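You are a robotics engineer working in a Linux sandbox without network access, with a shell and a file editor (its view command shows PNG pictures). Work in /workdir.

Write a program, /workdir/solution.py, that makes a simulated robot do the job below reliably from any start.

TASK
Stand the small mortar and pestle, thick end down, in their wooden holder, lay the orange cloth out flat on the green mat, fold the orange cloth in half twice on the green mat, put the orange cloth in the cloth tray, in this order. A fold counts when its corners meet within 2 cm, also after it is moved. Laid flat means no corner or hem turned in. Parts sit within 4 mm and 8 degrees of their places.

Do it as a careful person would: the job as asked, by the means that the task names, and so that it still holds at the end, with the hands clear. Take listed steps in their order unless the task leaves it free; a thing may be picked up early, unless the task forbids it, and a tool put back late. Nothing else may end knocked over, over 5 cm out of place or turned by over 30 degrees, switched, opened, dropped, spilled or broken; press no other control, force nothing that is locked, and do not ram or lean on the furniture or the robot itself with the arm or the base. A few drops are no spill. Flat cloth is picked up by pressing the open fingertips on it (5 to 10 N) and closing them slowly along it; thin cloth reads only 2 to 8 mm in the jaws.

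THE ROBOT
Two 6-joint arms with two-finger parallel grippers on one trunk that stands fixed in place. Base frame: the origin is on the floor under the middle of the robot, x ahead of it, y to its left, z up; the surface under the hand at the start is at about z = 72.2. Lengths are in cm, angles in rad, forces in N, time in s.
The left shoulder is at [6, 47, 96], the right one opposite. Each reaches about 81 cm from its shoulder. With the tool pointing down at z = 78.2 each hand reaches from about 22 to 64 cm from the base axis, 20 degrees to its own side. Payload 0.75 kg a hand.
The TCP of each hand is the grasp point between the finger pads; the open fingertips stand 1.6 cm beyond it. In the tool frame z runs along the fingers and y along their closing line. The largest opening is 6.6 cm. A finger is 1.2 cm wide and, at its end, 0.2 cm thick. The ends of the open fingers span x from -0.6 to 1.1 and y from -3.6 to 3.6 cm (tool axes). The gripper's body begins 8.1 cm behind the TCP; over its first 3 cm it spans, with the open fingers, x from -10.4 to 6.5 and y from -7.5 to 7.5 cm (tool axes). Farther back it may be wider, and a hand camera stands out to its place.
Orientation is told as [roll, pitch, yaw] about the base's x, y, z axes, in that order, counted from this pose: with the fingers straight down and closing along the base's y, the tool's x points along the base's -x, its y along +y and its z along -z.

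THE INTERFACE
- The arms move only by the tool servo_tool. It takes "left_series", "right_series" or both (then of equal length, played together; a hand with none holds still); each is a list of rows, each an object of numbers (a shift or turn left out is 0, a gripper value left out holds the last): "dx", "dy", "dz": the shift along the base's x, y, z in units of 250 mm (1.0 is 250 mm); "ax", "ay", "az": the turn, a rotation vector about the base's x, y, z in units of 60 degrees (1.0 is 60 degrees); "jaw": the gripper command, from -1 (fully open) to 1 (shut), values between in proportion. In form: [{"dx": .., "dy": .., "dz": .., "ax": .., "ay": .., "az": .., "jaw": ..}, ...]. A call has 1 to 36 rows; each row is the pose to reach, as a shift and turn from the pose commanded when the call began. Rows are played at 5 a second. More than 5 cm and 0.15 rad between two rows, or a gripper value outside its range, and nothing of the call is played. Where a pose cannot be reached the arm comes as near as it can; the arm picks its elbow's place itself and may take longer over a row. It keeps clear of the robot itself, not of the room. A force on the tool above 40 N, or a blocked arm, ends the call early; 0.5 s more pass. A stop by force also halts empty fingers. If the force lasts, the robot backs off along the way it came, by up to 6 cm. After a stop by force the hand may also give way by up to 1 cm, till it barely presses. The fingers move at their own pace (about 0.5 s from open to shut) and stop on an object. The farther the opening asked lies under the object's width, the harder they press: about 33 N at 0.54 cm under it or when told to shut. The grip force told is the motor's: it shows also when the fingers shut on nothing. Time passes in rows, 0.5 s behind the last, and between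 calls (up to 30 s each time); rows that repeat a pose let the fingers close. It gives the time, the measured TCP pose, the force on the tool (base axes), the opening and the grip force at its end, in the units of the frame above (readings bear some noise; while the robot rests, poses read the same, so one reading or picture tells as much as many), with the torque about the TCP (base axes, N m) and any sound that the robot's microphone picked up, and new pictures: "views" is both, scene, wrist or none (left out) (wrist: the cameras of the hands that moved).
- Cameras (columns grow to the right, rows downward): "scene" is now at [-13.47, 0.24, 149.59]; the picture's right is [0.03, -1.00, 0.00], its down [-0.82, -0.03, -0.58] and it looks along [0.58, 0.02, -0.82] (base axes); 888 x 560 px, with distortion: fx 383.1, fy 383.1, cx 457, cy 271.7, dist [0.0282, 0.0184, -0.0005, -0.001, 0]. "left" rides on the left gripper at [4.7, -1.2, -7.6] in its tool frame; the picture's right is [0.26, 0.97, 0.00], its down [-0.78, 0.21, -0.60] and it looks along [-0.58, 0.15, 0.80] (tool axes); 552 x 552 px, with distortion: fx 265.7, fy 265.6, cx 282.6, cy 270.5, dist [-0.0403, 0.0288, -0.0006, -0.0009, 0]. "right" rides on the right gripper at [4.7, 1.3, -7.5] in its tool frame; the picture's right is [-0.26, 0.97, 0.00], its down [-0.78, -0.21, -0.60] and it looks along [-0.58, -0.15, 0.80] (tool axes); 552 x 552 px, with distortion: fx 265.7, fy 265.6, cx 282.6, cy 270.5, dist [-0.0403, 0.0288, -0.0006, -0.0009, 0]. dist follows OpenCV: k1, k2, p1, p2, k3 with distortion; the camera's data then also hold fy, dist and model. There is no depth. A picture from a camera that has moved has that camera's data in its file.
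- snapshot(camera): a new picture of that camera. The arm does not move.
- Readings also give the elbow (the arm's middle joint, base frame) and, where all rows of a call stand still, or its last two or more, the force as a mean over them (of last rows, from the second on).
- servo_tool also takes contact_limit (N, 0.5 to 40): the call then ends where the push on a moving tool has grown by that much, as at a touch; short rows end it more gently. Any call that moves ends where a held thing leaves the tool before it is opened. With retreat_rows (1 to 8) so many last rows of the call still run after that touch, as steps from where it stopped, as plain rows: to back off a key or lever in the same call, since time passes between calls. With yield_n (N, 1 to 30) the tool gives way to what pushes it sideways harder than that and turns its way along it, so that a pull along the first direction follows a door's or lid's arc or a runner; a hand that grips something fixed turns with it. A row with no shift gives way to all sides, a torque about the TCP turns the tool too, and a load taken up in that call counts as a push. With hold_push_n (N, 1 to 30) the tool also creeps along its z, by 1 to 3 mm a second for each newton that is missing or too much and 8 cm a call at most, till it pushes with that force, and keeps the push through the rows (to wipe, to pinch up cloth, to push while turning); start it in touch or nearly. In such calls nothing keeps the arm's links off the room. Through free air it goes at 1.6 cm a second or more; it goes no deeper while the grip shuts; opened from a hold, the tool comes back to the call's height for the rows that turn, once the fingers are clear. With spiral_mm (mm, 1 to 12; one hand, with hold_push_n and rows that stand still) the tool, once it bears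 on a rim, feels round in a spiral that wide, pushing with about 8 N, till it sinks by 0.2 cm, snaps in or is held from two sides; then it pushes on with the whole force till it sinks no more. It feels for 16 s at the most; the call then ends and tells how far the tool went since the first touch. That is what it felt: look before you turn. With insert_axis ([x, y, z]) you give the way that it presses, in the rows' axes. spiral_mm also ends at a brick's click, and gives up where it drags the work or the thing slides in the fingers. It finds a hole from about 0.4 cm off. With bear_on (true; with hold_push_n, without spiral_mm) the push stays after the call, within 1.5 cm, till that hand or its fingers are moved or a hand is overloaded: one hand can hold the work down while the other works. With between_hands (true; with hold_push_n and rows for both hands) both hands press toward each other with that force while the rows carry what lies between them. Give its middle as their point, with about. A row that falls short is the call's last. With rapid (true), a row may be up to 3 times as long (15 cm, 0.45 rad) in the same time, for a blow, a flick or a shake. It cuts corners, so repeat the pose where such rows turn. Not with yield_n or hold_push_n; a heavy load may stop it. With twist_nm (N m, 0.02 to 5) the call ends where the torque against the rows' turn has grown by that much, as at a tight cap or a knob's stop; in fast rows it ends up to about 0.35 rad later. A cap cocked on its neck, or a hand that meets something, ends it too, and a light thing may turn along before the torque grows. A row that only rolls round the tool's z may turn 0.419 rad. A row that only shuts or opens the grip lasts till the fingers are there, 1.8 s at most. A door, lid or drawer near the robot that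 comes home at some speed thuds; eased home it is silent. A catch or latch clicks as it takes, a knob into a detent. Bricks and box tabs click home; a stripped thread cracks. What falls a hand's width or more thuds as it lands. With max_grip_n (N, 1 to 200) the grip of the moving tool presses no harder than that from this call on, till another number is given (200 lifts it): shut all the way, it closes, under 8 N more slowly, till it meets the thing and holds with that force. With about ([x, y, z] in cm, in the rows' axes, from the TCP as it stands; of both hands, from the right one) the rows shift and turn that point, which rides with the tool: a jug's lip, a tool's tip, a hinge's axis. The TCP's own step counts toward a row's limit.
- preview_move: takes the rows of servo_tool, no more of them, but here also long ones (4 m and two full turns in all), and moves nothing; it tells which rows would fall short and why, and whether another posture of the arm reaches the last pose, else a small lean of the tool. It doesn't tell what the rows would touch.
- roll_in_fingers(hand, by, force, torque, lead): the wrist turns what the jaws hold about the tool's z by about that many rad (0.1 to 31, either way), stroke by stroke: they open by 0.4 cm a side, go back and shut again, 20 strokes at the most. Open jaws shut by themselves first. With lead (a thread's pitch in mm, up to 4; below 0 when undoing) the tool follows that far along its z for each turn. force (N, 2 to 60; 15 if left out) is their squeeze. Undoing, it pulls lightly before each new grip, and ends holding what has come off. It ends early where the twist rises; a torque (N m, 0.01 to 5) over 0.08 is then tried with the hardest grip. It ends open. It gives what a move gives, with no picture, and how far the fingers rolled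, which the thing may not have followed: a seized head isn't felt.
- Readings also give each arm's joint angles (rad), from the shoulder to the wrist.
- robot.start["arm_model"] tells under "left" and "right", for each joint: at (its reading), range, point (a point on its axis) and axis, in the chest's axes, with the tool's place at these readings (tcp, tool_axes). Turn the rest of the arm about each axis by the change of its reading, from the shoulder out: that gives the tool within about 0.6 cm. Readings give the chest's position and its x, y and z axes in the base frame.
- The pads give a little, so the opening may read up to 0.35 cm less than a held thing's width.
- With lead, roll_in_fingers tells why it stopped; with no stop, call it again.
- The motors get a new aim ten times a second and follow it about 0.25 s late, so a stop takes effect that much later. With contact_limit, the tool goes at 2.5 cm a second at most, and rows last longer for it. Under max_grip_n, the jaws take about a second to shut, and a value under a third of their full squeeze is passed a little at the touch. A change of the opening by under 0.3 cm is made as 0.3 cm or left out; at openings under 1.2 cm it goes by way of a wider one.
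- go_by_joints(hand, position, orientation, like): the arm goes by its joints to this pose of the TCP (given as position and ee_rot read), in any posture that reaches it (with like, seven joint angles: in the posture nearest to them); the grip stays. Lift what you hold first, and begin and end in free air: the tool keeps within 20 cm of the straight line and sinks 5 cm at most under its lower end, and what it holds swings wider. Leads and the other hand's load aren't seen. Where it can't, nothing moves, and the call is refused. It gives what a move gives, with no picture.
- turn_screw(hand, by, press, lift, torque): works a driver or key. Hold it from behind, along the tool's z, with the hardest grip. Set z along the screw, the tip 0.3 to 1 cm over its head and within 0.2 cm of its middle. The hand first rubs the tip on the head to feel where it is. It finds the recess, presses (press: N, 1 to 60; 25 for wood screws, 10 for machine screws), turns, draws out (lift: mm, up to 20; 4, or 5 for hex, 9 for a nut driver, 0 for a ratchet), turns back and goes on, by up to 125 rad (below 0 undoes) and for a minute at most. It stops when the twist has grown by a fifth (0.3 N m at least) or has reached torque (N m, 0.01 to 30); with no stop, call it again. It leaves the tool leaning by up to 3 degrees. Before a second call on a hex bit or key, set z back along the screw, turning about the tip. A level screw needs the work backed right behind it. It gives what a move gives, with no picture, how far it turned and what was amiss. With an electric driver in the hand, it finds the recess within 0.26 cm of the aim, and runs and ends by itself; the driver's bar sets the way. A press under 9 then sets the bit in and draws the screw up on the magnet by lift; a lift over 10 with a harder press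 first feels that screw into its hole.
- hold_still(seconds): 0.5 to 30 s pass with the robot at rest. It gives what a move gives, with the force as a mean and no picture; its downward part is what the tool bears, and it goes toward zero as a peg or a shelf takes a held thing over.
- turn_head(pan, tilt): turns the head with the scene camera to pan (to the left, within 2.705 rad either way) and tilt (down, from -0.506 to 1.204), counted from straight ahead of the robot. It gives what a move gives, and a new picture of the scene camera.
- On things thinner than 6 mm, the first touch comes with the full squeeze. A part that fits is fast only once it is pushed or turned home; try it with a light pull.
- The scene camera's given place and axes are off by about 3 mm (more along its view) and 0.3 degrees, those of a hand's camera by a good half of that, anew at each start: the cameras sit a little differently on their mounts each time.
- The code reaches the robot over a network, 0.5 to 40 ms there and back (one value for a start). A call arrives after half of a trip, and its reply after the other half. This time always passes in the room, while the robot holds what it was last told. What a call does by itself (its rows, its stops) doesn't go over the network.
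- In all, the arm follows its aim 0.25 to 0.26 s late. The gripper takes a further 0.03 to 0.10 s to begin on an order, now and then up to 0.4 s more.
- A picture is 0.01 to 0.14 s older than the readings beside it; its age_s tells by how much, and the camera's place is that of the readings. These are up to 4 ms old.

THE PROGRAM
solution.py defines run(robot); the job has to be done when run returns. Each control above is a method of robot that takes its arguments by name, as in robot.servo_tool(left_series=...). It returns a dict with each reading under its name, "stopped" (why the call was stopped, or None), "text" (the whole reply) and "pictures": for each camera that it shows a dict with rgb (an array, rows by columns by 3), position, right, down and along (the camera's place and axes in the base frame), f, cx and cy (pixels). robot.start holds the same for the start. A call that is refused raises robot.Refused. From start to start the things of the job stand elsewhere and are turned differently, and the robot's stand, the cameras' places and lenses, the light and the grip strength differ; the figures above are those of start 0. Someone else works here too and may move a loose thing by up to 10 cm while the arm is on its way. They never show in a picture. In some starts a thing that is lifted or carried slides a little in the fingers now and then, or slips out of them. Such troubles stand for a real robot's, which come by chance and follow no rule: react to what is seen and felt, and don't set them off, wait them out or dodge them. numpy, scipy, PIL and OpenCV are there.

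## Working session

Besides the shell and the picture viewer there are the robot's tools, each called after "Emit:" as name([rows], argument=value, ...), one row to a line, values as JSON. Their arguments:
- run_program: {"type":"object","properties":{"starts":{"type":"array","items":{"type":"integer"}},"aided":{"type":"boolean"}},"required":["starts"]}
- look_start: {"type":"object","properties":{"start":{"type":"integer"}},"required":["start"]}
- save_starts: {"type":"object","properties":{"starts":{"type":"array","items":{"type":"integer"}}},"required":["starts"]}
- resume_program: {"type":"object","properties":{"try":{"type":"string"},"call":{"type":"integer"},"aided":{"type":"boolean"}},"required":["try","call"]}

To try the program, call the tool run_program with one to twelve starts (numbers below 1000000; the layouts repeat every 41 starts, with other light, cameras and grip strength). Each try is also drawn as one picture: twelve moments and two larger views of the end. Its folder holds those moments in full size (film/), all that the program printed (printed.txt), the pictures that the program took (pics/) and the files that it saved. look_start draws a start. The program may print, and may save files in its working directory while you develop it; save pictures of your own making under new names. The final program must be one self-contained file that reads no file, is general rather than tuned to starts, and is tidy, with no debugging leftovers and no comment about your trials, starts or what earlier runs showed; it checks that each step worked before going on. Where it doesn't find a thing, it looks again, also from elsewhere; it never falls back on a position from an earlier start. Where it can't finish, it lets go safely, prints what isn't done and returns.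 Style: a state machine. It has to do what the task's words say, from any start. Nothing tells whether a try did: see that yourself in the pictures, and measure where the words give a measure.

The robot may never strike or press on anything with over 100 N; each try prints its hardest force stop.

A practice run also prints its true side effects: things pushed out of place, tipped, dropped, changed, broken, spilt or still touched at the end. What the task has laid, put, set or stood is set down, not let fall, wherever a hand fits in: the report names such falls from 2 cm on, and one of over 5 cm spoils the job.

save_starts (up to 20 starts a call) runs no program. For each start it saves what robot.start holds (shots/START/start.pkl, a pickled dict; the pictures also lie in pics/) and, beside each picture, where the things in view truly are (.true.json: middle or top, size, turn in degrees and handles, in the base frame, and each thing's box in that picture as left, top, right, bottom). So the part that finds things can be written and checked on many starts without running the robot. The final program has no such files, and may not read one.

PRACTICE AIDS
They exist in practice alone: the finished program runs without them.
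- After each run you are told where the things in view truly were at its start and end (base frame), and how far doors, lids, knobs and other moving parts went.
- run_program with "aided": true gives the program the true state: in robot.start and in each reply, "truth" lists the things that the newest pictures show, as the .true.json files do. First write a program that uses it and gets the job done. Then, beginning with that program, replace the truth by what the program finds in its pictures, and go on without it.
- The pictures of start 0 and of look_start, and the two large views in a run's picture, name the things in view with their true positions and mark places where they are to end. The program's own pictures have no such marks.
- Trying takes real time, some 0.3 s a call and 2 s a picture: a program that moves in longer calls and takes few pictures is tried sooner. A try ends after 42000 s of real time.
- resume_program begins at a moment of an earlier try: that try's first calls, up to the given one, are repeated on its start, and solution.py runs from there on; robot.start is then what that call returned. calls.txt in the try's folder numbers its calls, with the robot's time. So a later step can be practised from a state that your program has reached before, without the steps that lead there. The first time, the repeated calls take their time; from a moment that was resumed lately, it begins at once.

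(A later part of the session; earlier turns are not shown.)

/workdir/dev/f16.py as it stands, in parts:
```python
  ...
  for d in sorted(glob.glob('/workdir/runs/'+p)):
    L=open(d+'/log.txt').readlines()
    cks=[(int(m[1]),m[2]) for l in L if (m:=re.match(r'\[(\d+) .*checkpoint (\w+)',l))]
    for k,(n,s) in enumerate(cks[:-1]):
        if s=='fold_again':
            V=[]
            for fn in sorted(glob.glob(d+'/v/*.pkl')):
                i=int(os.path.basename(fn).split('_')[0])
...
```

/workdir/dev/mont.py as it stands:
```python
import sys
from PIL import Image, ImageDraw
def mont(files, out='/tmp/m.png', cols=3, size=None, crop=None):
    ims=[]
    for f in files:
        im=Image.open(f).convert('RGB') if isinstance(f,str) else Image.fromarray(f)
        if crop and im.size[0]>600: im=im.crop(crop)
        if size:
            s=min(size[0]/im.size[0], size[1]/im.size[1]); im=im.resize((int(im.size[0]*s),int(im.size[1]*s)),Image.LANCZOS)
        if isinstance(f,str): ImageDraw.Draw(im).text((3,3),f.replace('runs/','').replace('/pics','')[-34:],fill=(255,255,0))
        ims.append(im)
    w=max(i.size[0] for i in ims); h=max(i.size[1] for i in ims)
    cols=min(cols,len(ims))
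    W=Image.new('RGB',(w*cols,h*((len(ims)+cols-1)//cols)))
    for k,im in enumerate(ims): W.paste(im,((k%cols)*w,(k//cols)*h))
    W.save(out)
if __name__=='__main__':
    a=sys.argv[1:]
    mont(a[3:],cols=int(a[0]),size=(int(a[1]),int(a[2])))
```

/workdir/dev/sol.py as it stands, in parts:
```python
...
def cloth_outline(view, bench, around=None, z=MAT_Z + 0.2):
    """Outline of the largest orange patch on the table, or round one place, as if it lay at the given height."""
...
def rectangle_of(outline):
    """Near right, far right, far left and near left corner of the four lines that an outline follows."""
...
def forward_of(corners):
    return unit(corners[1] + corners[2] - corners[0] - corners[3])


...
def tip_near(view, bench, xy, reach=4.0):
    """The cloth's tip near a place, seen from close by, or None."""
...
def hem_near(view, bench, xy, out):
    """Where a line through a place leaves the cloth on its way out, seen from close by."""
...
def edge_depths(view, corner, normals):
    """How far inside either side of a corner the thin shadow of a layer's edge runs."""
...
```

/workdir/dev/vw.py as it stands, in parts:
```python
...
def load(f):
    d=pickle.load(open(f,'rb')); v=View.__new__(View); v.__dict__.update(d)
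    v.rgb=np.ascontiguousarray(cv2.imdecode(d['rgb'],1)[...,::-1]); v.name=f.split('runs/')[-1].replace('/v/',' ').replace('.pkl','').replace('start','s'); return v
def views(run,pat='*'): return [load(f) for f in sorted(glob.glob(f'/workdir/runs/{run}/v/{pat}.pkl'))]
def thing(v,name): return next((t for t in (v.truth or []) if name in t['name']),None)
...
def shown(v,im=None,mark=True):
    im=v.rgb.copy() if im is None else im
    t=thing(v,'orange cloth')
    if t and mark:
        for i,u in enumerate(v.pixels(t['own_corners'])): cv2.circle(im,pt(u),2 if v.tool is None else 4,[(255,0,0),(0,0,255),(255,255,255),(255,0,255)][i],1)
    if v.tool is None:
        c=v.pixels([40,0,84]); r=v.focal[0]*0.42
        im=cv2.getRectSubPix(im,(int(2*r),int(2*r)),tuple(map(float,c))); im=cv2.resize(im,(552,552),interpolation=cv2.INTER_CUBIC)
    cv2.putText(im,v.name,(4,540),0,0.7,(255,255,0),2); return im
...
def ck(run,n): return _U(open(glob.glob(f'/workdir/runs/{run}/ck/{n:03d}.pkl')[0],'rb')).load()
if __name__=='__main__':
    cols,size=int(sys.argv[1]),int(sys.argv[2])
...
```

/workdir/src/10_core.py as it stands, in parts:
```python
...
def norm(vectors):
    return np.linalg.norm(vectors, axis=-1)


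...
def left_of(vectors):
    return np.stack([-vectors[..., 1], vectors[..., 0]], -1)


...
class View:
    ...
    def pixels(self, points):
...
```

View /tmp/m.png

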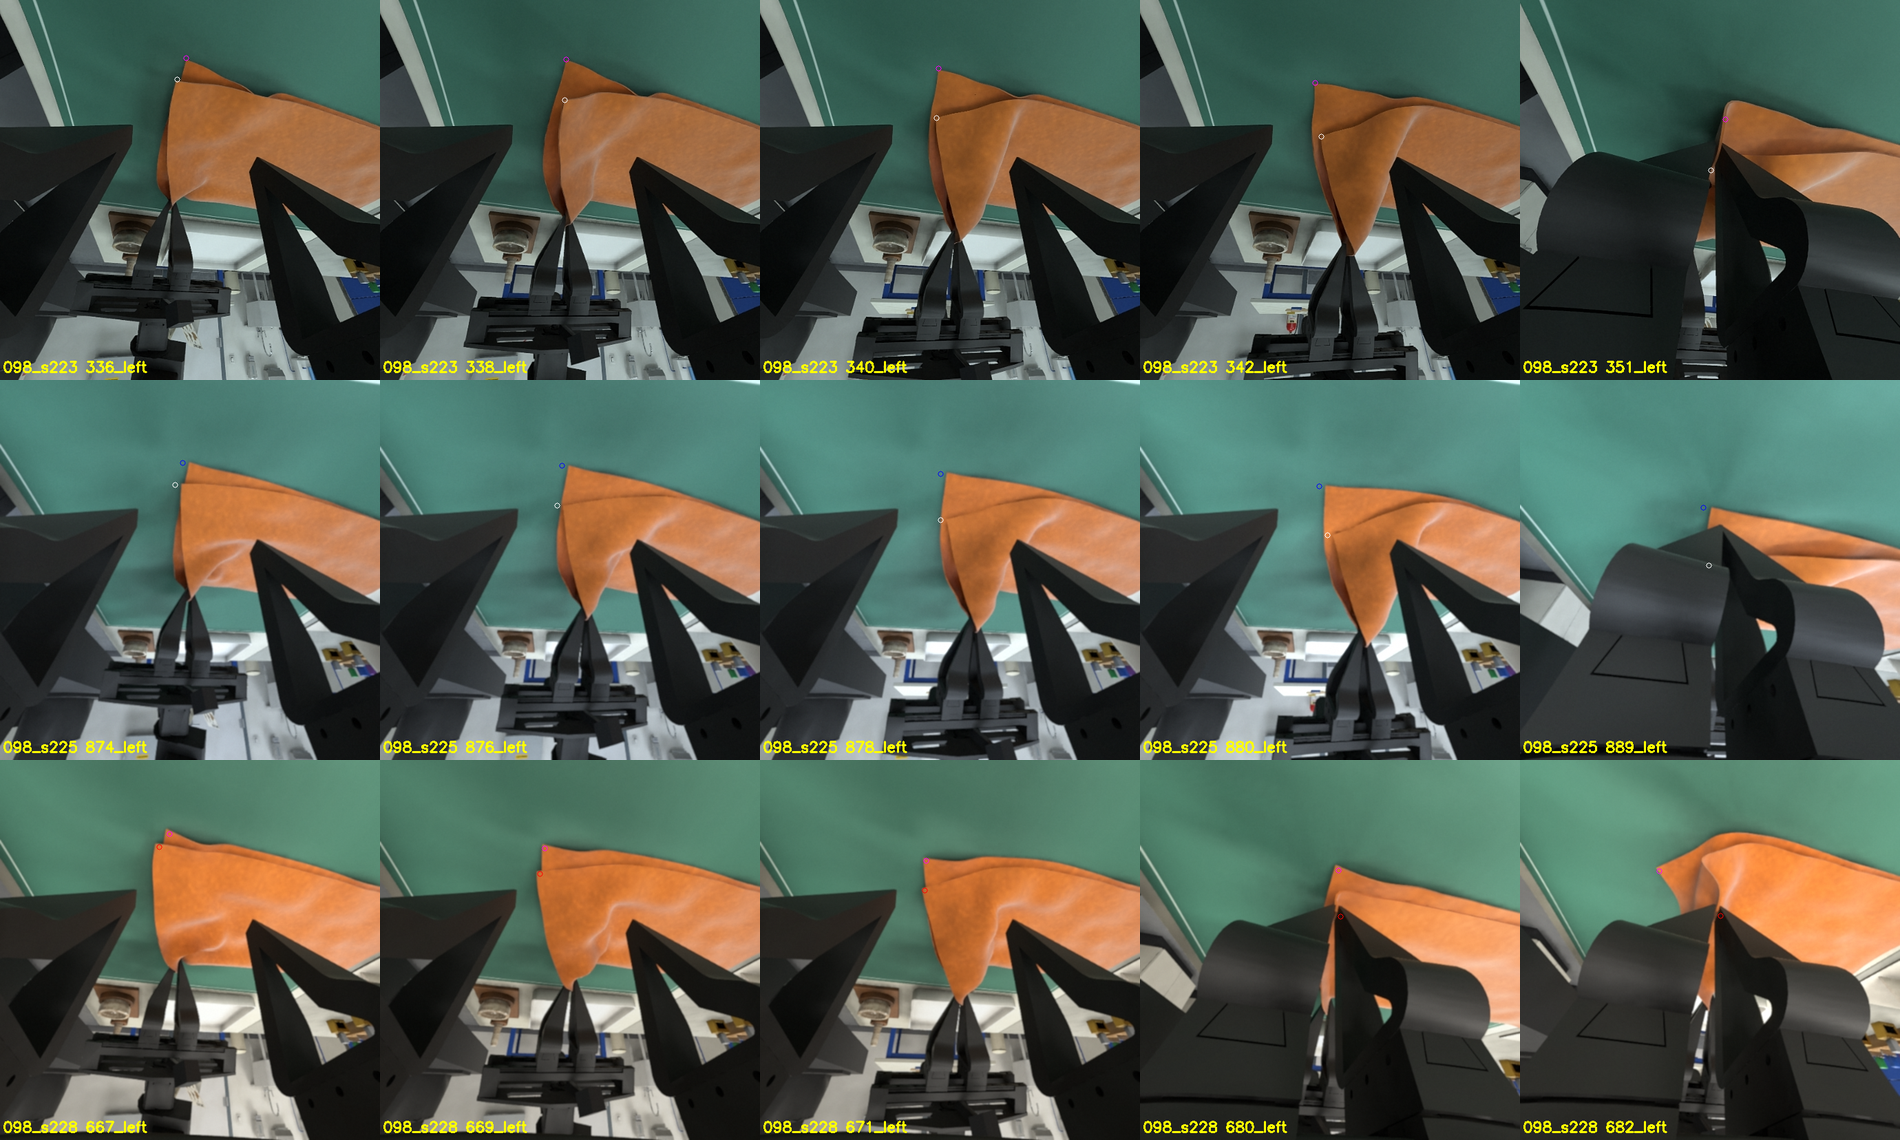

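```bash
cd /workdir/dev; cat > f17.py <<'E'
from vw import *
import re
f=lambda v:'(%s)'%' '.join('%4.1f'%x for x in v)
def cases(ps):
 for p in ps:
  for d in sorted(glob.glob('/workdir/runs/'+p)):
    L=open(d+'/log.txt').readlines()
    cks=[(int(m[1]),m[2]) for l in L if (m:=re.match(r'\[(\d+) .*checkpoint (\w+)',l))]
    for k,(n,s) in enumerate(cks[:-1]):
        if s=='fold_again':
            fs=sorted((int(os.path.basename(fn).split('_')[0]),fn) for fn in glob.glob(d+'/v/*.pkl'))
            yield d,n,cks[k+1][1],[load(fn) for i,fn in fs if n<i<=cks[k+1][0]]
if __name__=='__main__':
  for d,n,nxt,V in cases(sys.argv[1:]):
    try: job,_=ck(os.path.basename(d),n)
    except Exception as e: print(d,e); continue
    b=job.bench
    R=[v for v in V if 'right' in v.name]; 
    if not R: continue
    sc=[v for v in V[:V.index(R[0])] if 'scene' in v.name]
    o=cloth_outline(sc[-1],b) if sc else job.outline
    c=rectangle_of(o); ah=forward_of(c); al=left_of(ah)
    tip=tip_near(R[0],b,c[0])
    lift=[v for v in V if 'left' in v.name and v.hands['right'][1]<1 and v.hands['left'][1]>3]
    if not lift or tip is None: continue
    t0=tip_near(lift[0],b,c[3]); t=t0; out=[]
    T=np.array(thing(R[0],'orange cloth')['own_corners']); a,bb=sorted(np.argsort(T[:,0])[:2],key=lambda i:T[i,2])
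    for v in lift:
        t=tip_near(v,b,t); 
        if t is None: break
        X=np.array(thing(v,'orange cloth')['own_corners'])
        out.append('%4.1f z%3.1f d%3.1f |'%(-(t-t0)@al,min(X[[a,bb],2])-72.3,abs(X[a,1]-X[bb,1])))
    print(d[-12:].replace('_start',' '),n,'tries',sum(v.hands['right'][1]>3 for v in R),'inset %.1f'%((np.array(lift[0].hands['right'][0][:2])-tip)@al-0.35),'w %.2f'%lift[0].hands['right'][1],*out,nxt[:7])
E
python3 f17.py '083*' '085*' '086*' '094*' '098*' 2>&1 | cut -c1-200
```

```text
/083 87 319 tries 1 inset 1.6 w 0.22  0.0 z0.6 d0.0 |  1.2 z2.1 d0.2 |  2.4 z2.7 d0.1 | put_in_
/083 89 272 tries 1 inset 1.6 w 0.24 -0.0 z0.5 d0.3 |  0.1 z0.9 d0.4 |  0.6 z1.8 d0.7 |  1.2 z2.4 d0.7 |  3.0 z1.1 d0.8 | put_in_
/083 90 257 tries 1 inset 1.9 w 0.24  0.1 z0.2 d0.1 |  1.1 z0.9 d0.3 |  1.7 z1.9 d0.6 | put_in_
/083 91 333 tries 1 inset 1.8 w 0.20  0.0 z0.3 d0.1 |  0.7 z1.1 d0.4 |  1.4 z1.9 d0.5 | put_in_
/083 92 282 tries 1 inset 1.9 w 0.17 -0.0 z0.0 d2.3 |  1.4 z0.9 d1.3 | put_in_
/083 93 351 tries 1 inset 1.8 w 0.21  0.0 z0.0 d0.1 |  0.7 z0.6 d0.5 |  1.3 z1.3 d0.8 | put_in_
085 100 387 tries 1 inset 0.8 w 0.21 -0.2 z0.0 d0.5 |  1.0 z1.0 d0.5 | check_p
085 101 313 tries 1 inset 0.7 w 0.21  0.0 z0.1 d0.3 |  0.8 z0.1 d0.2 |  1.7 z0.5 d0.4 | check_p
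085 125 325 tries 1 inset 0.9 w 0.24  0.1 z0.0 d0.3 |  1.7 z2.1 d0.1 | check_p
/085 86 735 tries 1 inset 0.7 w 0.21 -0.0 z0.7 d3.1 |  1.2 z0.9 d2.8 | check_p
/085 96 479 tries 1 inset 0.7 w 0.29 -0.0 z0.0 d0.0 |  1.3 z1.2 d0.1 | check_p
/085 97 547 tries 1 inset 0.7 w 0.24  0.0 z0.0 d2.4 |  1.6 z0.0 d2.6 | check_p
/086 22 338 tries 1 inset 2.5 w 0.23 -0.0 z0.5 d0.2 |  1.8 z0.1 d0.2 | check_p
/086 24 473 tries 1 inset 2.4 w 0.18  0.0 z0.6 d0.4 |  0.5 z0.7 d0.8 |  1.3 z1.5 d0.8 |  2.4 z1.4 d0.7 | check_p
/086 28 286 tries 1 inset 2.6 w 0.26 -0.0 z0.0 d0.2 |  0.7 z0.1 d0.1 |  1.6 z0.1 d0.9 | check_p
/086 29 299 tries 1 inset 3.0 w 0.22  0.0 z0.5 d0.1 |  0.1 z0.8 d0.1 |  0.9 z1.7 d0.2 |  1.9 z1.8 d0.3 | check_p
094 168 268 tries 1 inset 2.6 w 0.20 -0.0 z0.0 d0.7 |  0.7 z0.1 d0.1 |  1.2 z1.4 d0.1 |  2.1 z2.5 d0.3 | check_p
094 168 506 tries 1 inset 2.7 w 0.24 -0.0 z0.7 d0.1 |  0.3 z1.2 d0.1 |  0.9 z2.2 d0.2 |  1.9 z2.5 d0.1 | check_p
094 169 261 tries 1 inset 3.3 w 0.21 -0.1 z0.3 d0.4 |  0.5 z0.7 d0.4 |  1.1 z2.0 d0.3 |  1.9 z3.3 d0.3 | check_p
094 170 431 tries 1 inset 1.9 w 0.18  0.0 z0.0 d0.2 |  0.2 z0.1 d0.5 |  1.0 z1.0 d0.5 |  1.5 z2.3 d0.5 | check_p
094 171 399 tries 1 inset 2.4 w 0.19  0.1 z0.0 d0.2 |  0.2 z0.0 d0.2 |  0.9 z0.3 d0.5 |  1.8 z1.3 d0.1 | check_p
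094 172 436 tries 1 inset 2.9 w 0.21 -0.0 z0.5 d0.3 |  1.0 z1.4 d0.2 |  1.8 z1.9 d0.2 | check_p
094 175 322 tries 1 inset 2.6 w 0.22 -0.1 z0.5 d0.5 | -0.1 z0.8 d1.0 |  0.8 z0.8 d1.9 |  1.7 z1.6 d1.9 | check_p
098 218 330 tries 1 inset 2.6 w 0.25  0.0 z0.7 d0.5 |  1.1 z1.5 d0.3 |  2.0 z2.2 d0.3 | check_p
098 219 450 tries 1 inset 2.9 w 0.29 -0.0 z0.6 d0.1 |  0.6 z1.9 d0.4 |  1.5 z2.4 d0.9 | check_p
098 220 322 tries 1 inset 2.8 w 0.20  0.0 z0.0 d0.3 |  0.3 z0.0 d0.7 |  1.0 z1.0 d0.7 |  2.1 z2.1 d0.9 | check_p
098 222 758 tries 1 inset 2.9 w 0.27 -0.1 z0.0 d0.4 |  0.1 z0.1 d0.5 |  0.9 z0.7 d0.6 |  1.7 z0.4 d0.9 | check_p
098 223 321 tries 1 inset 2.2 w 0.17 -0.0 z0.0 d0.8 |  0.1 z0.0 d1.0 |  0.8 z0.0 d3.3 |  1.7 z0.0 d3.7 | check_p
098 223 615 tries 1 inset 2.5 w 0.18 -0.0 z0.0 d0.2 | -0.0 z0.3 d0.3 |  0.5 z1.5 d0.2 |  1.3 z2.1 d0.2 | check_p
098 224 306 tries 1 inset 3.1 w 0.20 -0.1 z0.2 d0.7 |  0.8 z0.8 d0.5 |  1.2 z1.2 d0.4 |  2.3 z2.3 d0.8 | check_p
098 225 626 tries 1 inset 2.4 w 0.21 -0.1 z0.0 d0.6 |  0.4 z0.2 d0.5 |  0.7 z1.2 d1.2 |  2.4 z0.0 d2.1 | check_p
098 225 859 tries 1 inset 2.5 w 0.21  0.0 z0.0 d1.5 |  0.3 z0.0 d3.3 |  0.9 z0.0 d4.0 |  1.8 z0.0 d4.4 | recover
098 227 306 tries 1 inset 2.6 w 0.23  0.0 z0.2 d0.1 |  0.3 z0.7 d0.5 |  1.2 z1.4 d0.0 |  2.5 z0.4 d0.5 | check_p
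098 228 316 tries 1 inset 2.8 w 0.24  0.0 z0.9 d0.2 |  1.4 z0.4 d0.6 | check_p
098 228 652 tries 1 inset 2.7 w 0.26 -0.0 z0.0 d0.9 |  1.1 z0.0 d2.1 |  2.2 z0.0 d2.6 | recover
```

```bash
cd /workdir/dev; cat > f18.py <<'E'
from f17 import *
ims=[]
for d,n,nxt,V in cases(sys.argv[2:]):
    lift=[v for v in V if 'left' in v.name and v.hands['right'][1]<1 and v.hands['left'][1]>3]
    if not lift: continue
    v=lift[min(int(sys.argv[1]),len(lift)-1)]
    c=v.pixels(np.array(v.hands['right'][0][:3]))+(0,-45)
    im=cv2.resize(cv2.getRectSubPix(v.rgb,(150,150),tuple(map(float,c))),(300,300),interpolation=cv2.INTER_CUBIC)
    cv2.putText(im,v.name[4:],(4,290),0,0.6,(255,255,0),2); ims.append(im)
mont(ims,cols=7,size=(270,270))
E
python3 f18.py 2 '094*' '098*'
```

```text
(no output)
```

View /tmp/m.png

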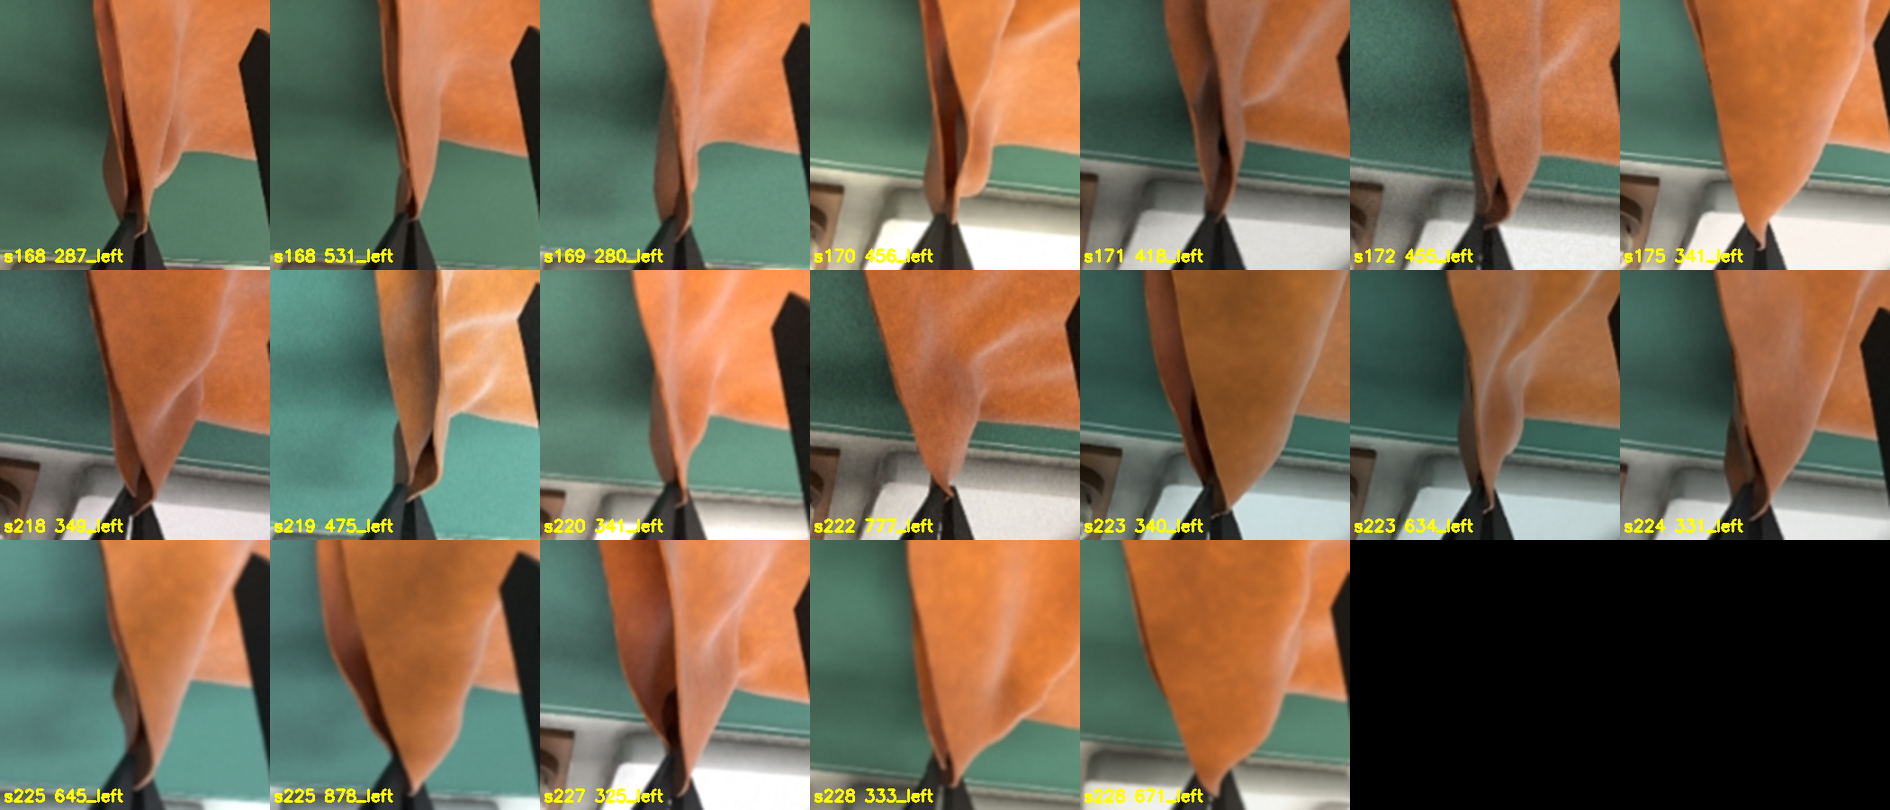

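```bash
cd /workdir/dev; cat > f19.py <<'E'
from f17 import *
ims=[]
for d,n,nxt,V in cases(sys.argv[2:]):
    H=[v for v in V if 'left' in v.name and v.hands['right'][1]<2 and v.hands['left'][1]<2]
    k=int(sys.argv[1])
    if len(H)<=k: continue
    v=H[k]; im=v.rgb.copy()
    X=np.array(thing(v,'orange cloth')['own_corners'])
    for i,u in enumerate(v.pixels(X)): cv2.circle(im,pt(u),3,[(255,0,0),(0,0,255),(255,255,255),(255,0,255)][i],1)
    im=cv2.resize(im[60:360,170:470],(400,400),interpolation=cv2.INTER_CUBIC)
    a,b=np.argsort(norm(X-v.hands['left'][0][:3]))[:2]
    cv2.putText(im,v.name[4:-5]+' '+f(X[a]-X[b]),(4,390),0,0.7,(255,255,0),2); ims.append(im)
mont(ims,cols=6,size=(315,315))
E
python3 f19.py 0 '098*'
```

```text
(no output)
```

View /tmp/m.png

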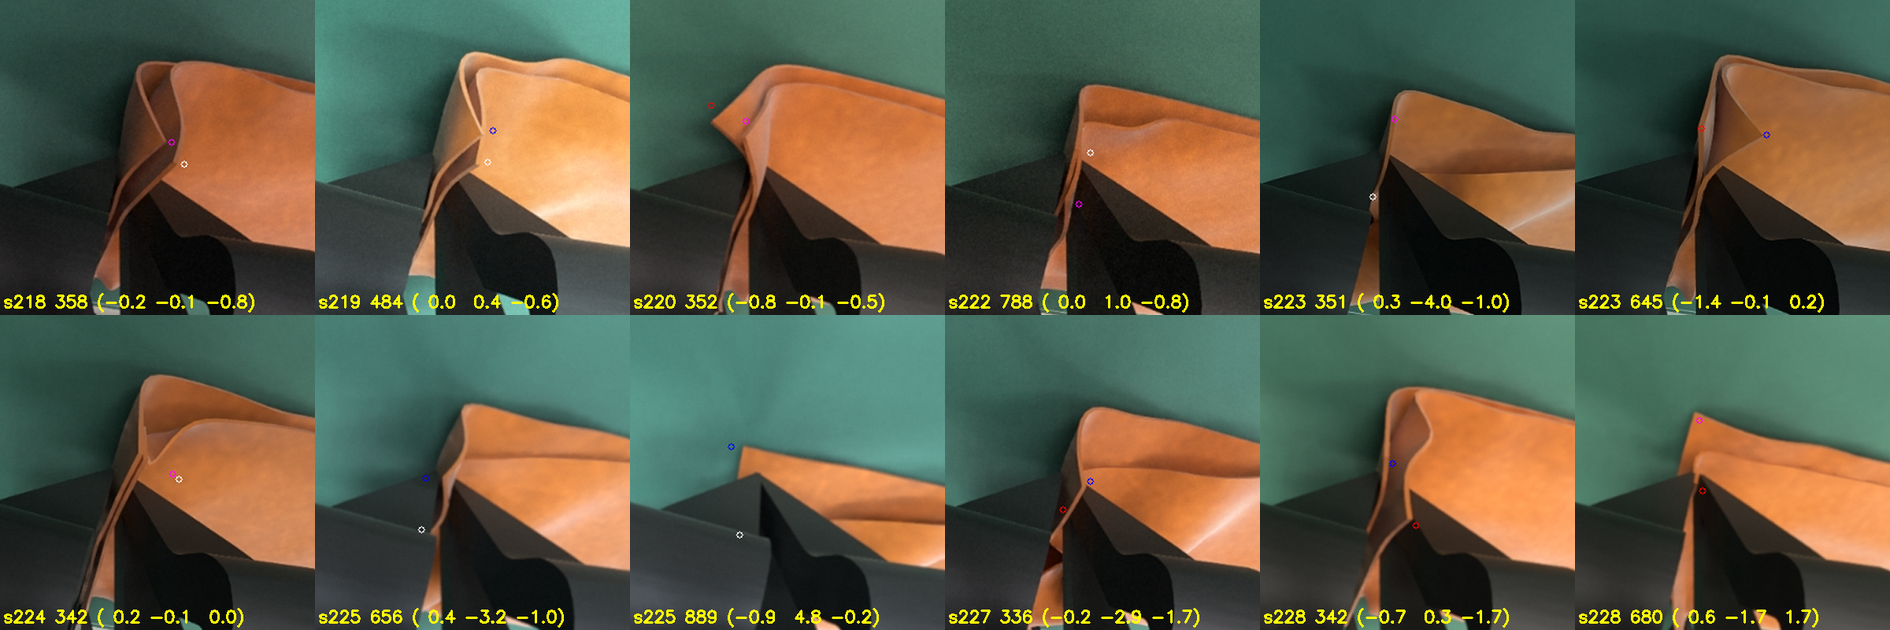

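```bash
cd /workdir/dev; python3 f19.py 1 '098*'; cp /tmp/m.png /tmp/m1.png; python3 f19.py 3 '098*'; cp /tmp/m.png /tmp/m2.png;  python3 f19.py 4 '098*'; python3 -c "
import cv2,numpy as np
cv2.imwrite('/tmp/m.png',cv2.resize(np.vstack([cv2.imread(f) for f in ('/tmp/m1.png','/tmp/m2.png','/tmp/m.png')]),None,fx=.85,fy=.85,interpolation=cv2.INTER_AREA))"
```

```text
(no output)
```

View /tmp/m.png

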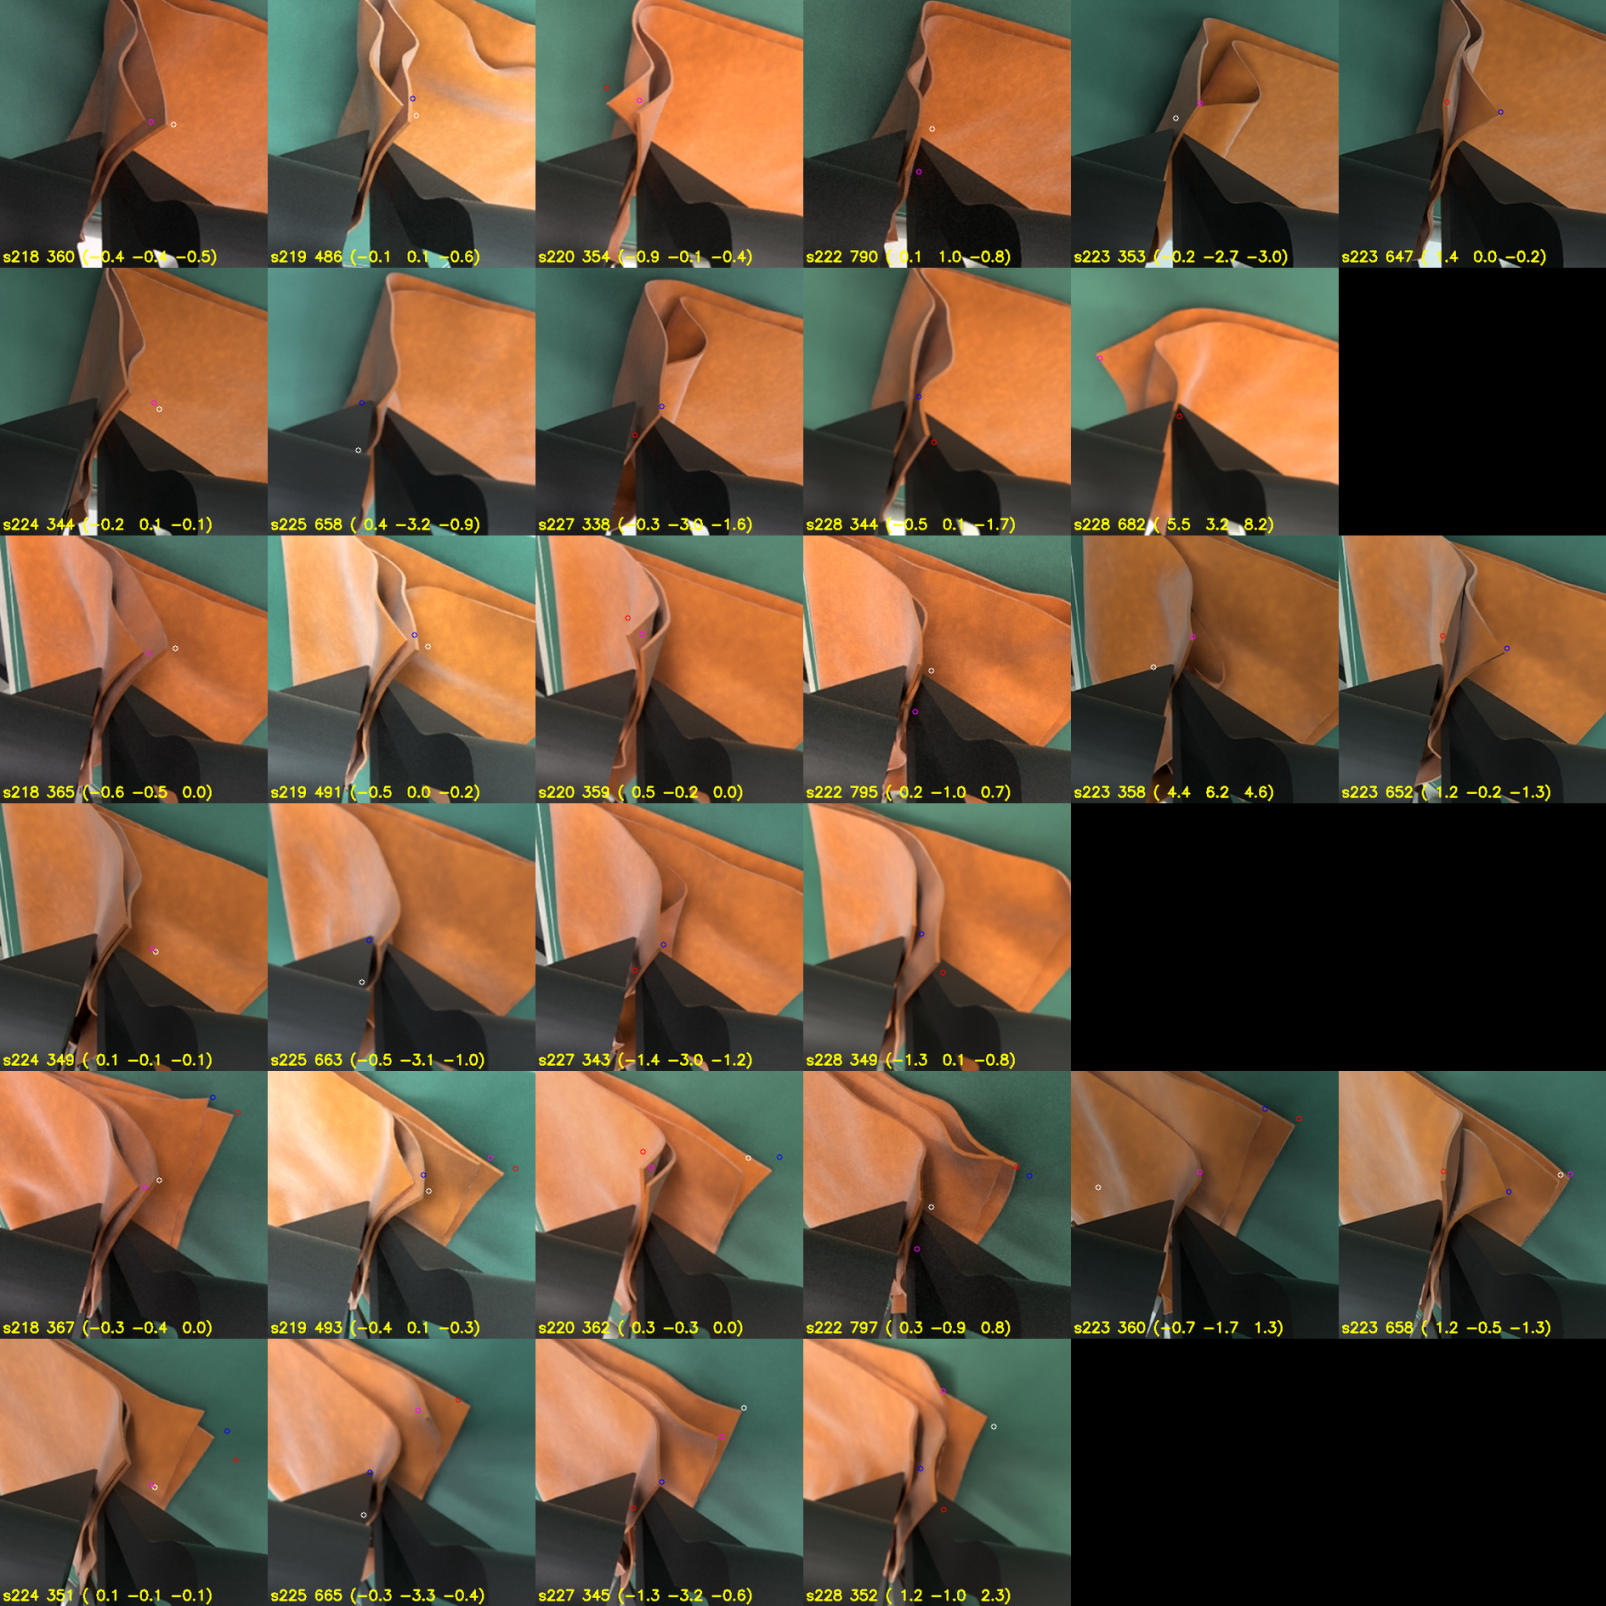

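```bash
cd /workdir/dev; cat > f20.py <<'E'
from f17 import *
def side_gap(v,b,xy,ah,dbg=None):
    out=left_of(ah)
    hems=[hem_near(v,b,xy+k*ah,out) for k in (0,)]
    return edge_depths(v,hems[0],np.array([out,-ah]))[0]
for d,n,nxt,V in cases(sys.argv[1:]):
    job,_=ck(os.path.basename(d),n); b=job.bench
    R=[v for v in V if 'right' in v.name]
    if not R: continue
    sc=[v for v in V[:V.index(R[0])] if 'scene' in v.name]
    o=cloth_outline(sc[-1],b) if sc else job.outline
    c=rectangle_of(o); ah=forward_of(c); al=left_of(ah)
    lift=[v for v in V if 'left' in v.name and v.hands['right'][1]<1 and v.hands['left'][1]>3]
    H=[v for v in V if 'left' in v.name and v.hands['right'][1]<1 and v.hands['left'][1]<1]
    if not lift: continue
    T=np.array(thing(R[0],'orange cloth')['own_corners']); a,bb=sorted(np.argsort(T[:,0])[:2],key=lambda i:T[i,2])
    t=c[3]; out=[]
    for v in lift:
        t=tip_near(v,b,t); out.append(edge_depths(v,t+0.5*ah,np.array([al,-ah]))[0])
    g=[]
    if H and H[0].hands['left'][0][2]<76:
        p=np.array(H[0].hands['left'][0][:2])
        g=[side_gap(H[0],b,p+3*al+k*ah,ah) for k in (1.0,2.0,3.0)]
    X=np.array(thing(H[0],'orange cloth')['own_corners']) if H else T*np.nan
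    print(d[-12:].replace('_start',' '),n,'true',f(X[bb]-X[a]),'lift',f(out),'gauge',f(g))
E
python3 f20.py '083*' '086*' '094*' '098*' 2>&1 | cut -c1-200
```

```text
/083 87 319 true ( 0.2 -0.1  0.1) lift ( 0.1  0.1  0.2) gauge ()
/083 89 272 true ( 0.4 -2.0  0.7) lift ( 0.5  1.4  1.8  1.9  2.3) gauge ()
/083 90 257 true ( 0.3 -0.3  0.3) lift ( 0.7  1.3  1.5) gauge ()
/083 91 333 true ( 0.8  0.3  0.3) lift ( 0.0  1.0  1.3) gauge ()
/083 92 282 true (-0.3 -2.2  1.2) lift ( 0.0  0.0) gauge ()
/083 93 351 true ( 0.1 -0.2  0.1) lift ( 0.4  0.6  1.2) gauge ()
/086 22 338 true ( 0.7  1.8  2.0) lift ( 0.0  0.0) gauge ()
/086 24 473 true ( 0.1 -1.1  0.1) lift ( 1.0  1.3  1.3  1.2) gauge ()
/086 28 286 true (-0.2  1.5  1.4) lift ( 0.2  0.0  0.0) gauge ()
/086 29 299 true ( 0.2 -0.1  0.1) lift ( 0.0  0.0  0.0  0.0) gauge ()
094 168 268 true ( 0.5  0.2 -0.2) lift ( 0.0  0.0  0.4  0.4) gauge ()
094 168 506 true ( 0.6 -0.1  0.5) lift ( 0.5  0.5  0.9  0.9) gauge ()
094 169 261 true ( 0.9 -0.3  0.2) lift ( 0.4  0.0  0.2  0.4) gauge ()
094 170 431 true ( 0.3 -0.3  0.2) lift ( 1.3  2.0  1.9  2.2) gauge ()
094 171 399 true ( 0.9 -0.2  0.2) lift ( 0.9  0.6  0.0  0.4) gauge ()
094 172 436 true ( 0.0 -0.3  0.4) lift ( 0.9  0.7  1.0) gauge ()
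094 175 322 true ( 1.0  2.1 -0.8) lift ( 0.5  1.6  2.2  2.5) gauge ()
098 218 330 true ( 0.2  0.1  0.8) lift ( 0.4  0.5  0.5) gauge ( 2.1  0.2  0.4)
098 219 450 true ( 0.0 -0.4  0.6) lift ( 0.9  1.3  1.2) gauge ( 1.4  0.6  1.0)
098 220 322 true (-0.8 -0.1 -0.5) lift ( 1.1  0.9  1.1  1.2) gauge ( 0.7  0.4  0.5)
098 222 758 true ( 0.0  1.0 -0.8) lift ( 0.5  0.4  0.8  1.1) gauge ( 1.4  1.5  1.0)
098 223 321 true ( 0.3 -4.0 -1.0) lift ( 1.7  3.1  4.2  5.0) gauge ( 3.0  3.0  3.0)
098 223 615 true ( 1.4  0.1 -0.2) lift ( 1.1  1.7  1.9  2.2) gauge ( 3.7  3.3  0.5)
098 224 306 true ( 0.2 -0.1  0.0) lift ( 1.3  0.8  1.3  1.8) gauge ( 2.1  1.9  1.0)
098 225 626 true ( 0.4 -3.2 -1.0) lift ( 0.8  1.9  2.5  2.9) gauge ( 2.1  1.9  1.6)
098 225 859 true ( 0.9 -4.8  0.2) lift ( 1.6  3.2  4.2  4.8) gauge ( 2.7  2.8  3.0)
098 227 306 true (-0.2 -2.9 -1.7) lift ( 0.2  0.9  1.8  2.1) gauge ( 2.8  2.5  2.2)
098 228 316 true ( 0.7 -0.3  1.7) lift ( 0.0  0.3) gauge ( 2.5  0.2  0.2)
098 228 652 true ( 0.6 -1.7  1.7) lift ( 1.1  1.9  1.8) gauge ( 1.1  1.0  1.2)
```

```bash
cd /workdir/dev; cat g1.py g2.py; cat s1.py; cd ..; python3 dev/seq.py '098*' | cut -c1-420
```

```text
# collect corner views with truth
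from vw import *
import re
out=[]
for p in ('085*','086*','087*','094*',*sys.argv[1:]):
  for d in sorted(glob.glob('/workdir/runs/'+p)):
    L=open(d+'/log.txt').readlines(); cs=sorted(glob.glob(d+'/ck/*'))
    for l,l2 in zip(L,L[1:]):
        if m:=re.match(r'\[(\d+) .*layer_ends\s+(\[[^\]]*\]) (\d) ->',l):
            f=glob.glob(f'{d}/v/{int(m[1]):03d}_*')[0]; cov=re.search(r'corner_gap \[[^\]]*\] (\[[^\]]*\]|None)',l2)
            out.append((f,np.reshape(eval(m[2]),(4,2)),int(m[3]),cov and eval(cov[1]),cs[-1]))
pickle.dump(out,open('/tmp/corners.pkl','wb')); print(len(out))
from vw import *
R=[];ims=[];B={}
for f,corners,i,cov,c in pickle.load(open('/tmp/corners.pkl','rb')):
    v=load(f); t=thing(v,'orange cloth')
    if not t: continue
    if c not in B: B[c]=vw_ck=ck(c.split('/')[-3],int(os.path.basename(c)[:-4]))[0].bench
    T=np.array(t['own_corners']); T=T[norm(T[:,:2]-corners[i])<8]
    if len(T)<2: continue
    e=layer_ends(v,B[c],corners,i)
    R.append([len(T),norm(T[:,None,:2]-T[:,:2]).max(),norm(T[:,None]-T).max(),corner_gap(e,None),corner_gap(e,cov)])
    u=v.pixels(T); m=v.pixels(np.r_[e.mean(0),72.5]); h=70; S=200; k=S/(2*h)
    im=cv2.resize(cv2.getRectSubPix(v.rgb,(2*h,2*h),tuple(map(float,m))),(S,S),interpolation=cv2.INTER_CUBIC)
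    for j in range(len(T)): cv2.circle(im,pt((u[j]-m)*k+S/2),2,(0,0,255) if T[j,2]==T[:,2].min() else (255,255,255),1)
    cv2.putText(im,'%s %.1f s%.1f'%(v.name.split('_')[1],R[-1][1],R[-1][3]),(2,12),0,0.45,(255,255,0),1); ims.append(im)
R=np.array(R); edges=[0,.5,.9,1.3,1.7,2.2,9]
for col in (3,4): print(np.histogram2d(R[:,1],R[:,col],[edges,edges])[0].astype(int))
d=np.minimum(R[:,3],2.2)-np.minimum(R[:,1],2.2); o=np.argsort(d)
mont([ims[i] for i in [*o[:16],*o[-8:]]],cols=8,size=(200,200))
import numpy as np
r=np.random.default_rng(0); N=200000; n=lambda m,s:r.normal(m,s,N); norm=lambda v:np.linalg.norm(v,axis=-1)
def f1(): return np.c_[n(-0.3,0.5),n(-0.1,0.55)+(r.random(N)<0.13)*r.uniform(1,2.2,N)]
for SG in (1.3,1.6):
  A,B=f1(),f1(); ok=(norm(A)+n(0.3,0.35)<SG)&(norm(B)+n(0.3,0.35)<SG)
  B=B+np.c_[n(0.6,0.4),n(-0.2,0.3)-(r.random(N)<0.14)*r.uniform(1,2.3,N)]
  P=np.maximum(A,0)-np.maximum(B,0)+np.c_[n(0,0.6),n(0.2,0.4)]
  L=np.stack([0*A,A,P+B,P],1); z=np.c_[np.zeros(N),np.full(N,.25),r.uniform(.4,.8,N),r.uniform(.6,1.1,N)]
  F=np.dstack([L+r.normal(0,0.12,L.shape),z]); true=norm(F[:,:,None]-F[:,None]).max((1,2))
  vis=np.ones((N,4),bool)
  for k in range(3):
    for j in range(k+1,4): vis[:,k]&=~(L[:,k]<L[:,j]+0.15).all(1)
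  def gap(E,m): 
    D=norm(E[:,:,None]-E[:,None]); return np.where(m[:,:,None]&m[:,None],D,0).max((1,2))
  S=L+r.normal(0,0.17,L.shape)
  g0=gap(S,vis)+0.15
  cov=np.maximum(A,0)+r.normal(0,0.55,(N,2)); gc=np.where(vis,norm(S-cov[:,None]),0).max(1)-0.4
  v3=vis.copy(); v3[:,2]=True; S3=S.copy(); S3[:,2]+=r.normal(0,0.25,(N,2))*~vis[:,2:3]; g3=gap(S3,v3)+0.15
  va=v3.copy(); va[:,0]=va[:,1]=vis[:,0]|vis[:,1]; ga=gap(S3,va)+0.15
  print('strip pass %.2f; packets good %.2f'%(ok.mean(),(true<2)[ok].mean()))
  for name,g in (('visible',g0),('+cov',np.maximum(g0,gc)),('+L3',g3),('+L3+cov',np.maximum(g3,gc)),('+L3+L12+cov',np.maximum(ga,gc))):
    print('%-12s'%name,*['th%.1f pass %.2f fail %.3f |'%(t,(g<t)[ok].mean(),(true>2)[ok&(g<t)].mean()) for t in (1.4,1.6,1.8)])
217 r=5414: sv r !the mortar is not where it was! sv !the mortar is not in sight!.. sv r !no hand can take the mortar where it is! sv !the mortar is not in sight!.. sv r !no hand can take the mortar where it is! sv r !no hand can take the mortar where it is! sv !the mortar is not in sight!.. sv r !no hand can take the mortar where it is! sv !the mortar is not in sight!.. sv r !no hand can take the mortar where it is!
218 r=4500: sv r !the mortar is not where it was! sv r s r s 23 D 47 S 50 S 54 S 93 M@262 96 M@278 98 F1@294 [0.2/1.0] [0.9/1.0] F2@330 [0.8/1.3] [1.7/1.3] T@392 =1.1 H end 26 D !no tip of the cloth is within reach! 26 D !no tip of the cloth is within reach!.. D CUT 26 D CUT 26 D CUT 26 D CUT 26 D CUT 26 D CUT 26 D CUT 26 D CUT 26 D CUT 26 D CUT 26 D CUT 26 D CUT 26 D CUT 26 D CUT 26 D CUT 26 D CUT 26 D CUT 26 D CUT 
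219 r=4893: sv r s r !the pestle slipped out of the fingers! sv r !the pestle slipped out of the fingers! sv r s 23 D 38 S D 46 S 32 S 41 S 45 S 79 S S 96 M@389 97 F1@408 [0.5/0.9] [1.0/0.9] F2@450 [1.4/1.4] [1.6/1.4] T@518 =1.7 H end 26 D !no tip of the cloth is within reach! 26 D !no tip of the cloth is within reach!.. D CUT
220 r=4500: sv r s !the mortar is not where it was! sv s r s 22 D 39 S 43 S 75 S S 96 M@272 99 F1@286 [1.0/0.7] [0.7/0.7] F2@322 [1.4/2.0] [1.3/2.0] T@387 =2.1 H end 26 D !no tip of the cloth is within reach! 26 D !no tip of the cloth is within reach!.. D CUT 26 D CUT 26 D CUT 26 D CUT 26 D CUT 26 D CUT 26 D CUT 26 D CUT 26 D CUT 26 D CUT 26 D CUT 26 D CUT 26 D CUT 26 D CUT 26 D CUT 26 D CUT 26 D CUT 26 D CUT 26 D CU
221 r=5429: sv r s !the mortar slipped out of the fingers! sv s !the mortar slipped out of the fingers! sv s r s 22 D 36 S 39 S 46 S 62 S 68 S S 86 S S D 41 S 18 S D 38 S 53 S 72 S 87 M@427 90 S 93 M@485 94 M@511 93 S S 94 M@555 92 S S 87 M@587 !the left hand cannot reach [54.6  6.3 72.6! 87 M@593 !the left hand cannot reach [54.5  6.3 72.6! D 38 S 58 S 78 S S 99 M@663 98 M@678 98 S S S 93 M@714 97 M@726 97 M@740 98 
222 r=5477: sv r s !the mortar slipped out of the fingers! sv s r s 20 D 33 S D 30 S 78 S S 80 S S 46 D 49 S 31 S 39 S 41 S 43 D 31 S D 36 S 49 S 97 M@425 98 M@441 97 S S 94 M@477 98 S S 84 M@507 93 M@571 92 S 98 M@607 98 F1@614 [1.1/1.5] [1.8/1.5] S 42 S 42 S 95 M@699 98 F1@716 [1.1/0.6] [1.0/0.6] F2@758 [2.3/2.3] [2.4/2.3] D 37 S 38 S CUT
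223 r=5402: sv r s r s 20 D 32 S 47 S 66 S 78 S S 79 S S 96 M@278 96 F1@284 [0.7/0.5] [1.1/0.5] F2@321 [2.6/2.4] [4.9/2.4] D 67 S S 68 S S 97 M@439 99 F1@446 [2.3/1.8] [1.4/1.8] S 53 S 76 S 95 M@529 94 S 96 M@559 98 F1@575 [1.2/1.4] [0.3/1.4] F2@615 [0.8/1.3] [1.5/1.3] T@683 =1.3 H end 26 D !no tip of the cloth is within reach! 26 D !no tip of the cloth is within reach!.. D CUT
224 r=4500: sv r s r s 24 D 45 S 50 S 49 S 57 S 96 F1@264 [1.0/1.1] [1.1/1.1] F2@306 [1.0/0.8] [1.8/0.8] T@376 =1.2 H end 25 D !no tip of the cloth is within reach! 25 D !no tip of the cloth is within reach!.. D CUT 25 D CUT 25 D CUT 25 D CUT 25 D CUT 25 D CUT 25 D CUT 25 D CUT 25 D CUT 25 D CUT 25 D CUT 25 D CUT 25 D CUT 25 D CUT 25 D CUT 25 D CUT 25 D CUT 25 D CUT 25 D CUT 25 D CUT 25 D CUT 25 D CUT 25 D CUT 25 D C
225 r=5417: sv r s r s 23 D 48 S 46 S 76 S S S D 32 S 25 S 50 S 97 M@297 98 F1@315 [2.2/1.9] [1.1/1.9] S 96 M@371 100 M@385 99 S S 98 M@421 97 S S 98 F1@458 [3.2/1.3] [0.8/1.3] S 92 M@514 92 S S S 93 M@565 98 F1@584 [0.9/1.7] [1.2/1.7] F2@626 [4.0/4.0] [2.1/4.0] D 28 S D 32 S D 37 S 70 S 82 S 77 S S 93 M@799 94 F1@817 [0.7/1.0] [1.0/1.0] F2@859 !the cloth slipped out of the fingers! 31 S CUT
226 r=5460: sv r !the mortar is not where it was! sv r !the mortar is not where it was! sv !the mortar is not in sight!.. sv r !the mortar is not where it was! sv !the mortar is not in sight!.. sv CUT
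227 r=4500: sv r s r s 23 D 39 S D 37 S 90 M@219 98 S S 97 F1@263 [0.6/1.1] [0.6/1.1] F2@306 [1.5/3.7] [1.8/3.7] T@370 =3.6 H end 28 D !no tip of the cloth is within reach! 28 D !no tip of the cloth is within reach!.. D CUT 28 D CUT 28 D CUT 28 D CUT 28 D CUT 28 D CUT 28 D CUT 28 D CUT 28 D CUT 28 D CUT 28 D CUT 28 D CUT 28 D CUT 28 D CUT 28 D CUT 28 D CUT 28 D CUT 28 D CUT 28 D CUT 28 D CUT 28 D CUT 28 D CUT 28 D CU
228 r=5411: sv r s !the mortar slipped out of the fingers! sv s r s 20 D 37 S 46 S 97 M@252 97 F1@274 [0.6/1.3] [0.9/1.3] F2@316 [3.8/4.4] [4.6/4.4] D 64 S 68 S S 81 S S 88 M@446 97 M@471 97 S S S 99 M@498 97 F1@516 [0.8/1.4] [1.8/1.4] S 51 S 35 S 98 F1@610 [1.4/0.9] [0.7/0.9] F2@652 !one layer of the cloth was left behind! 44 S 29 S 34 S 45 S 29 D 47 S 77 S 76 S S 79 D 38 S CUT
```

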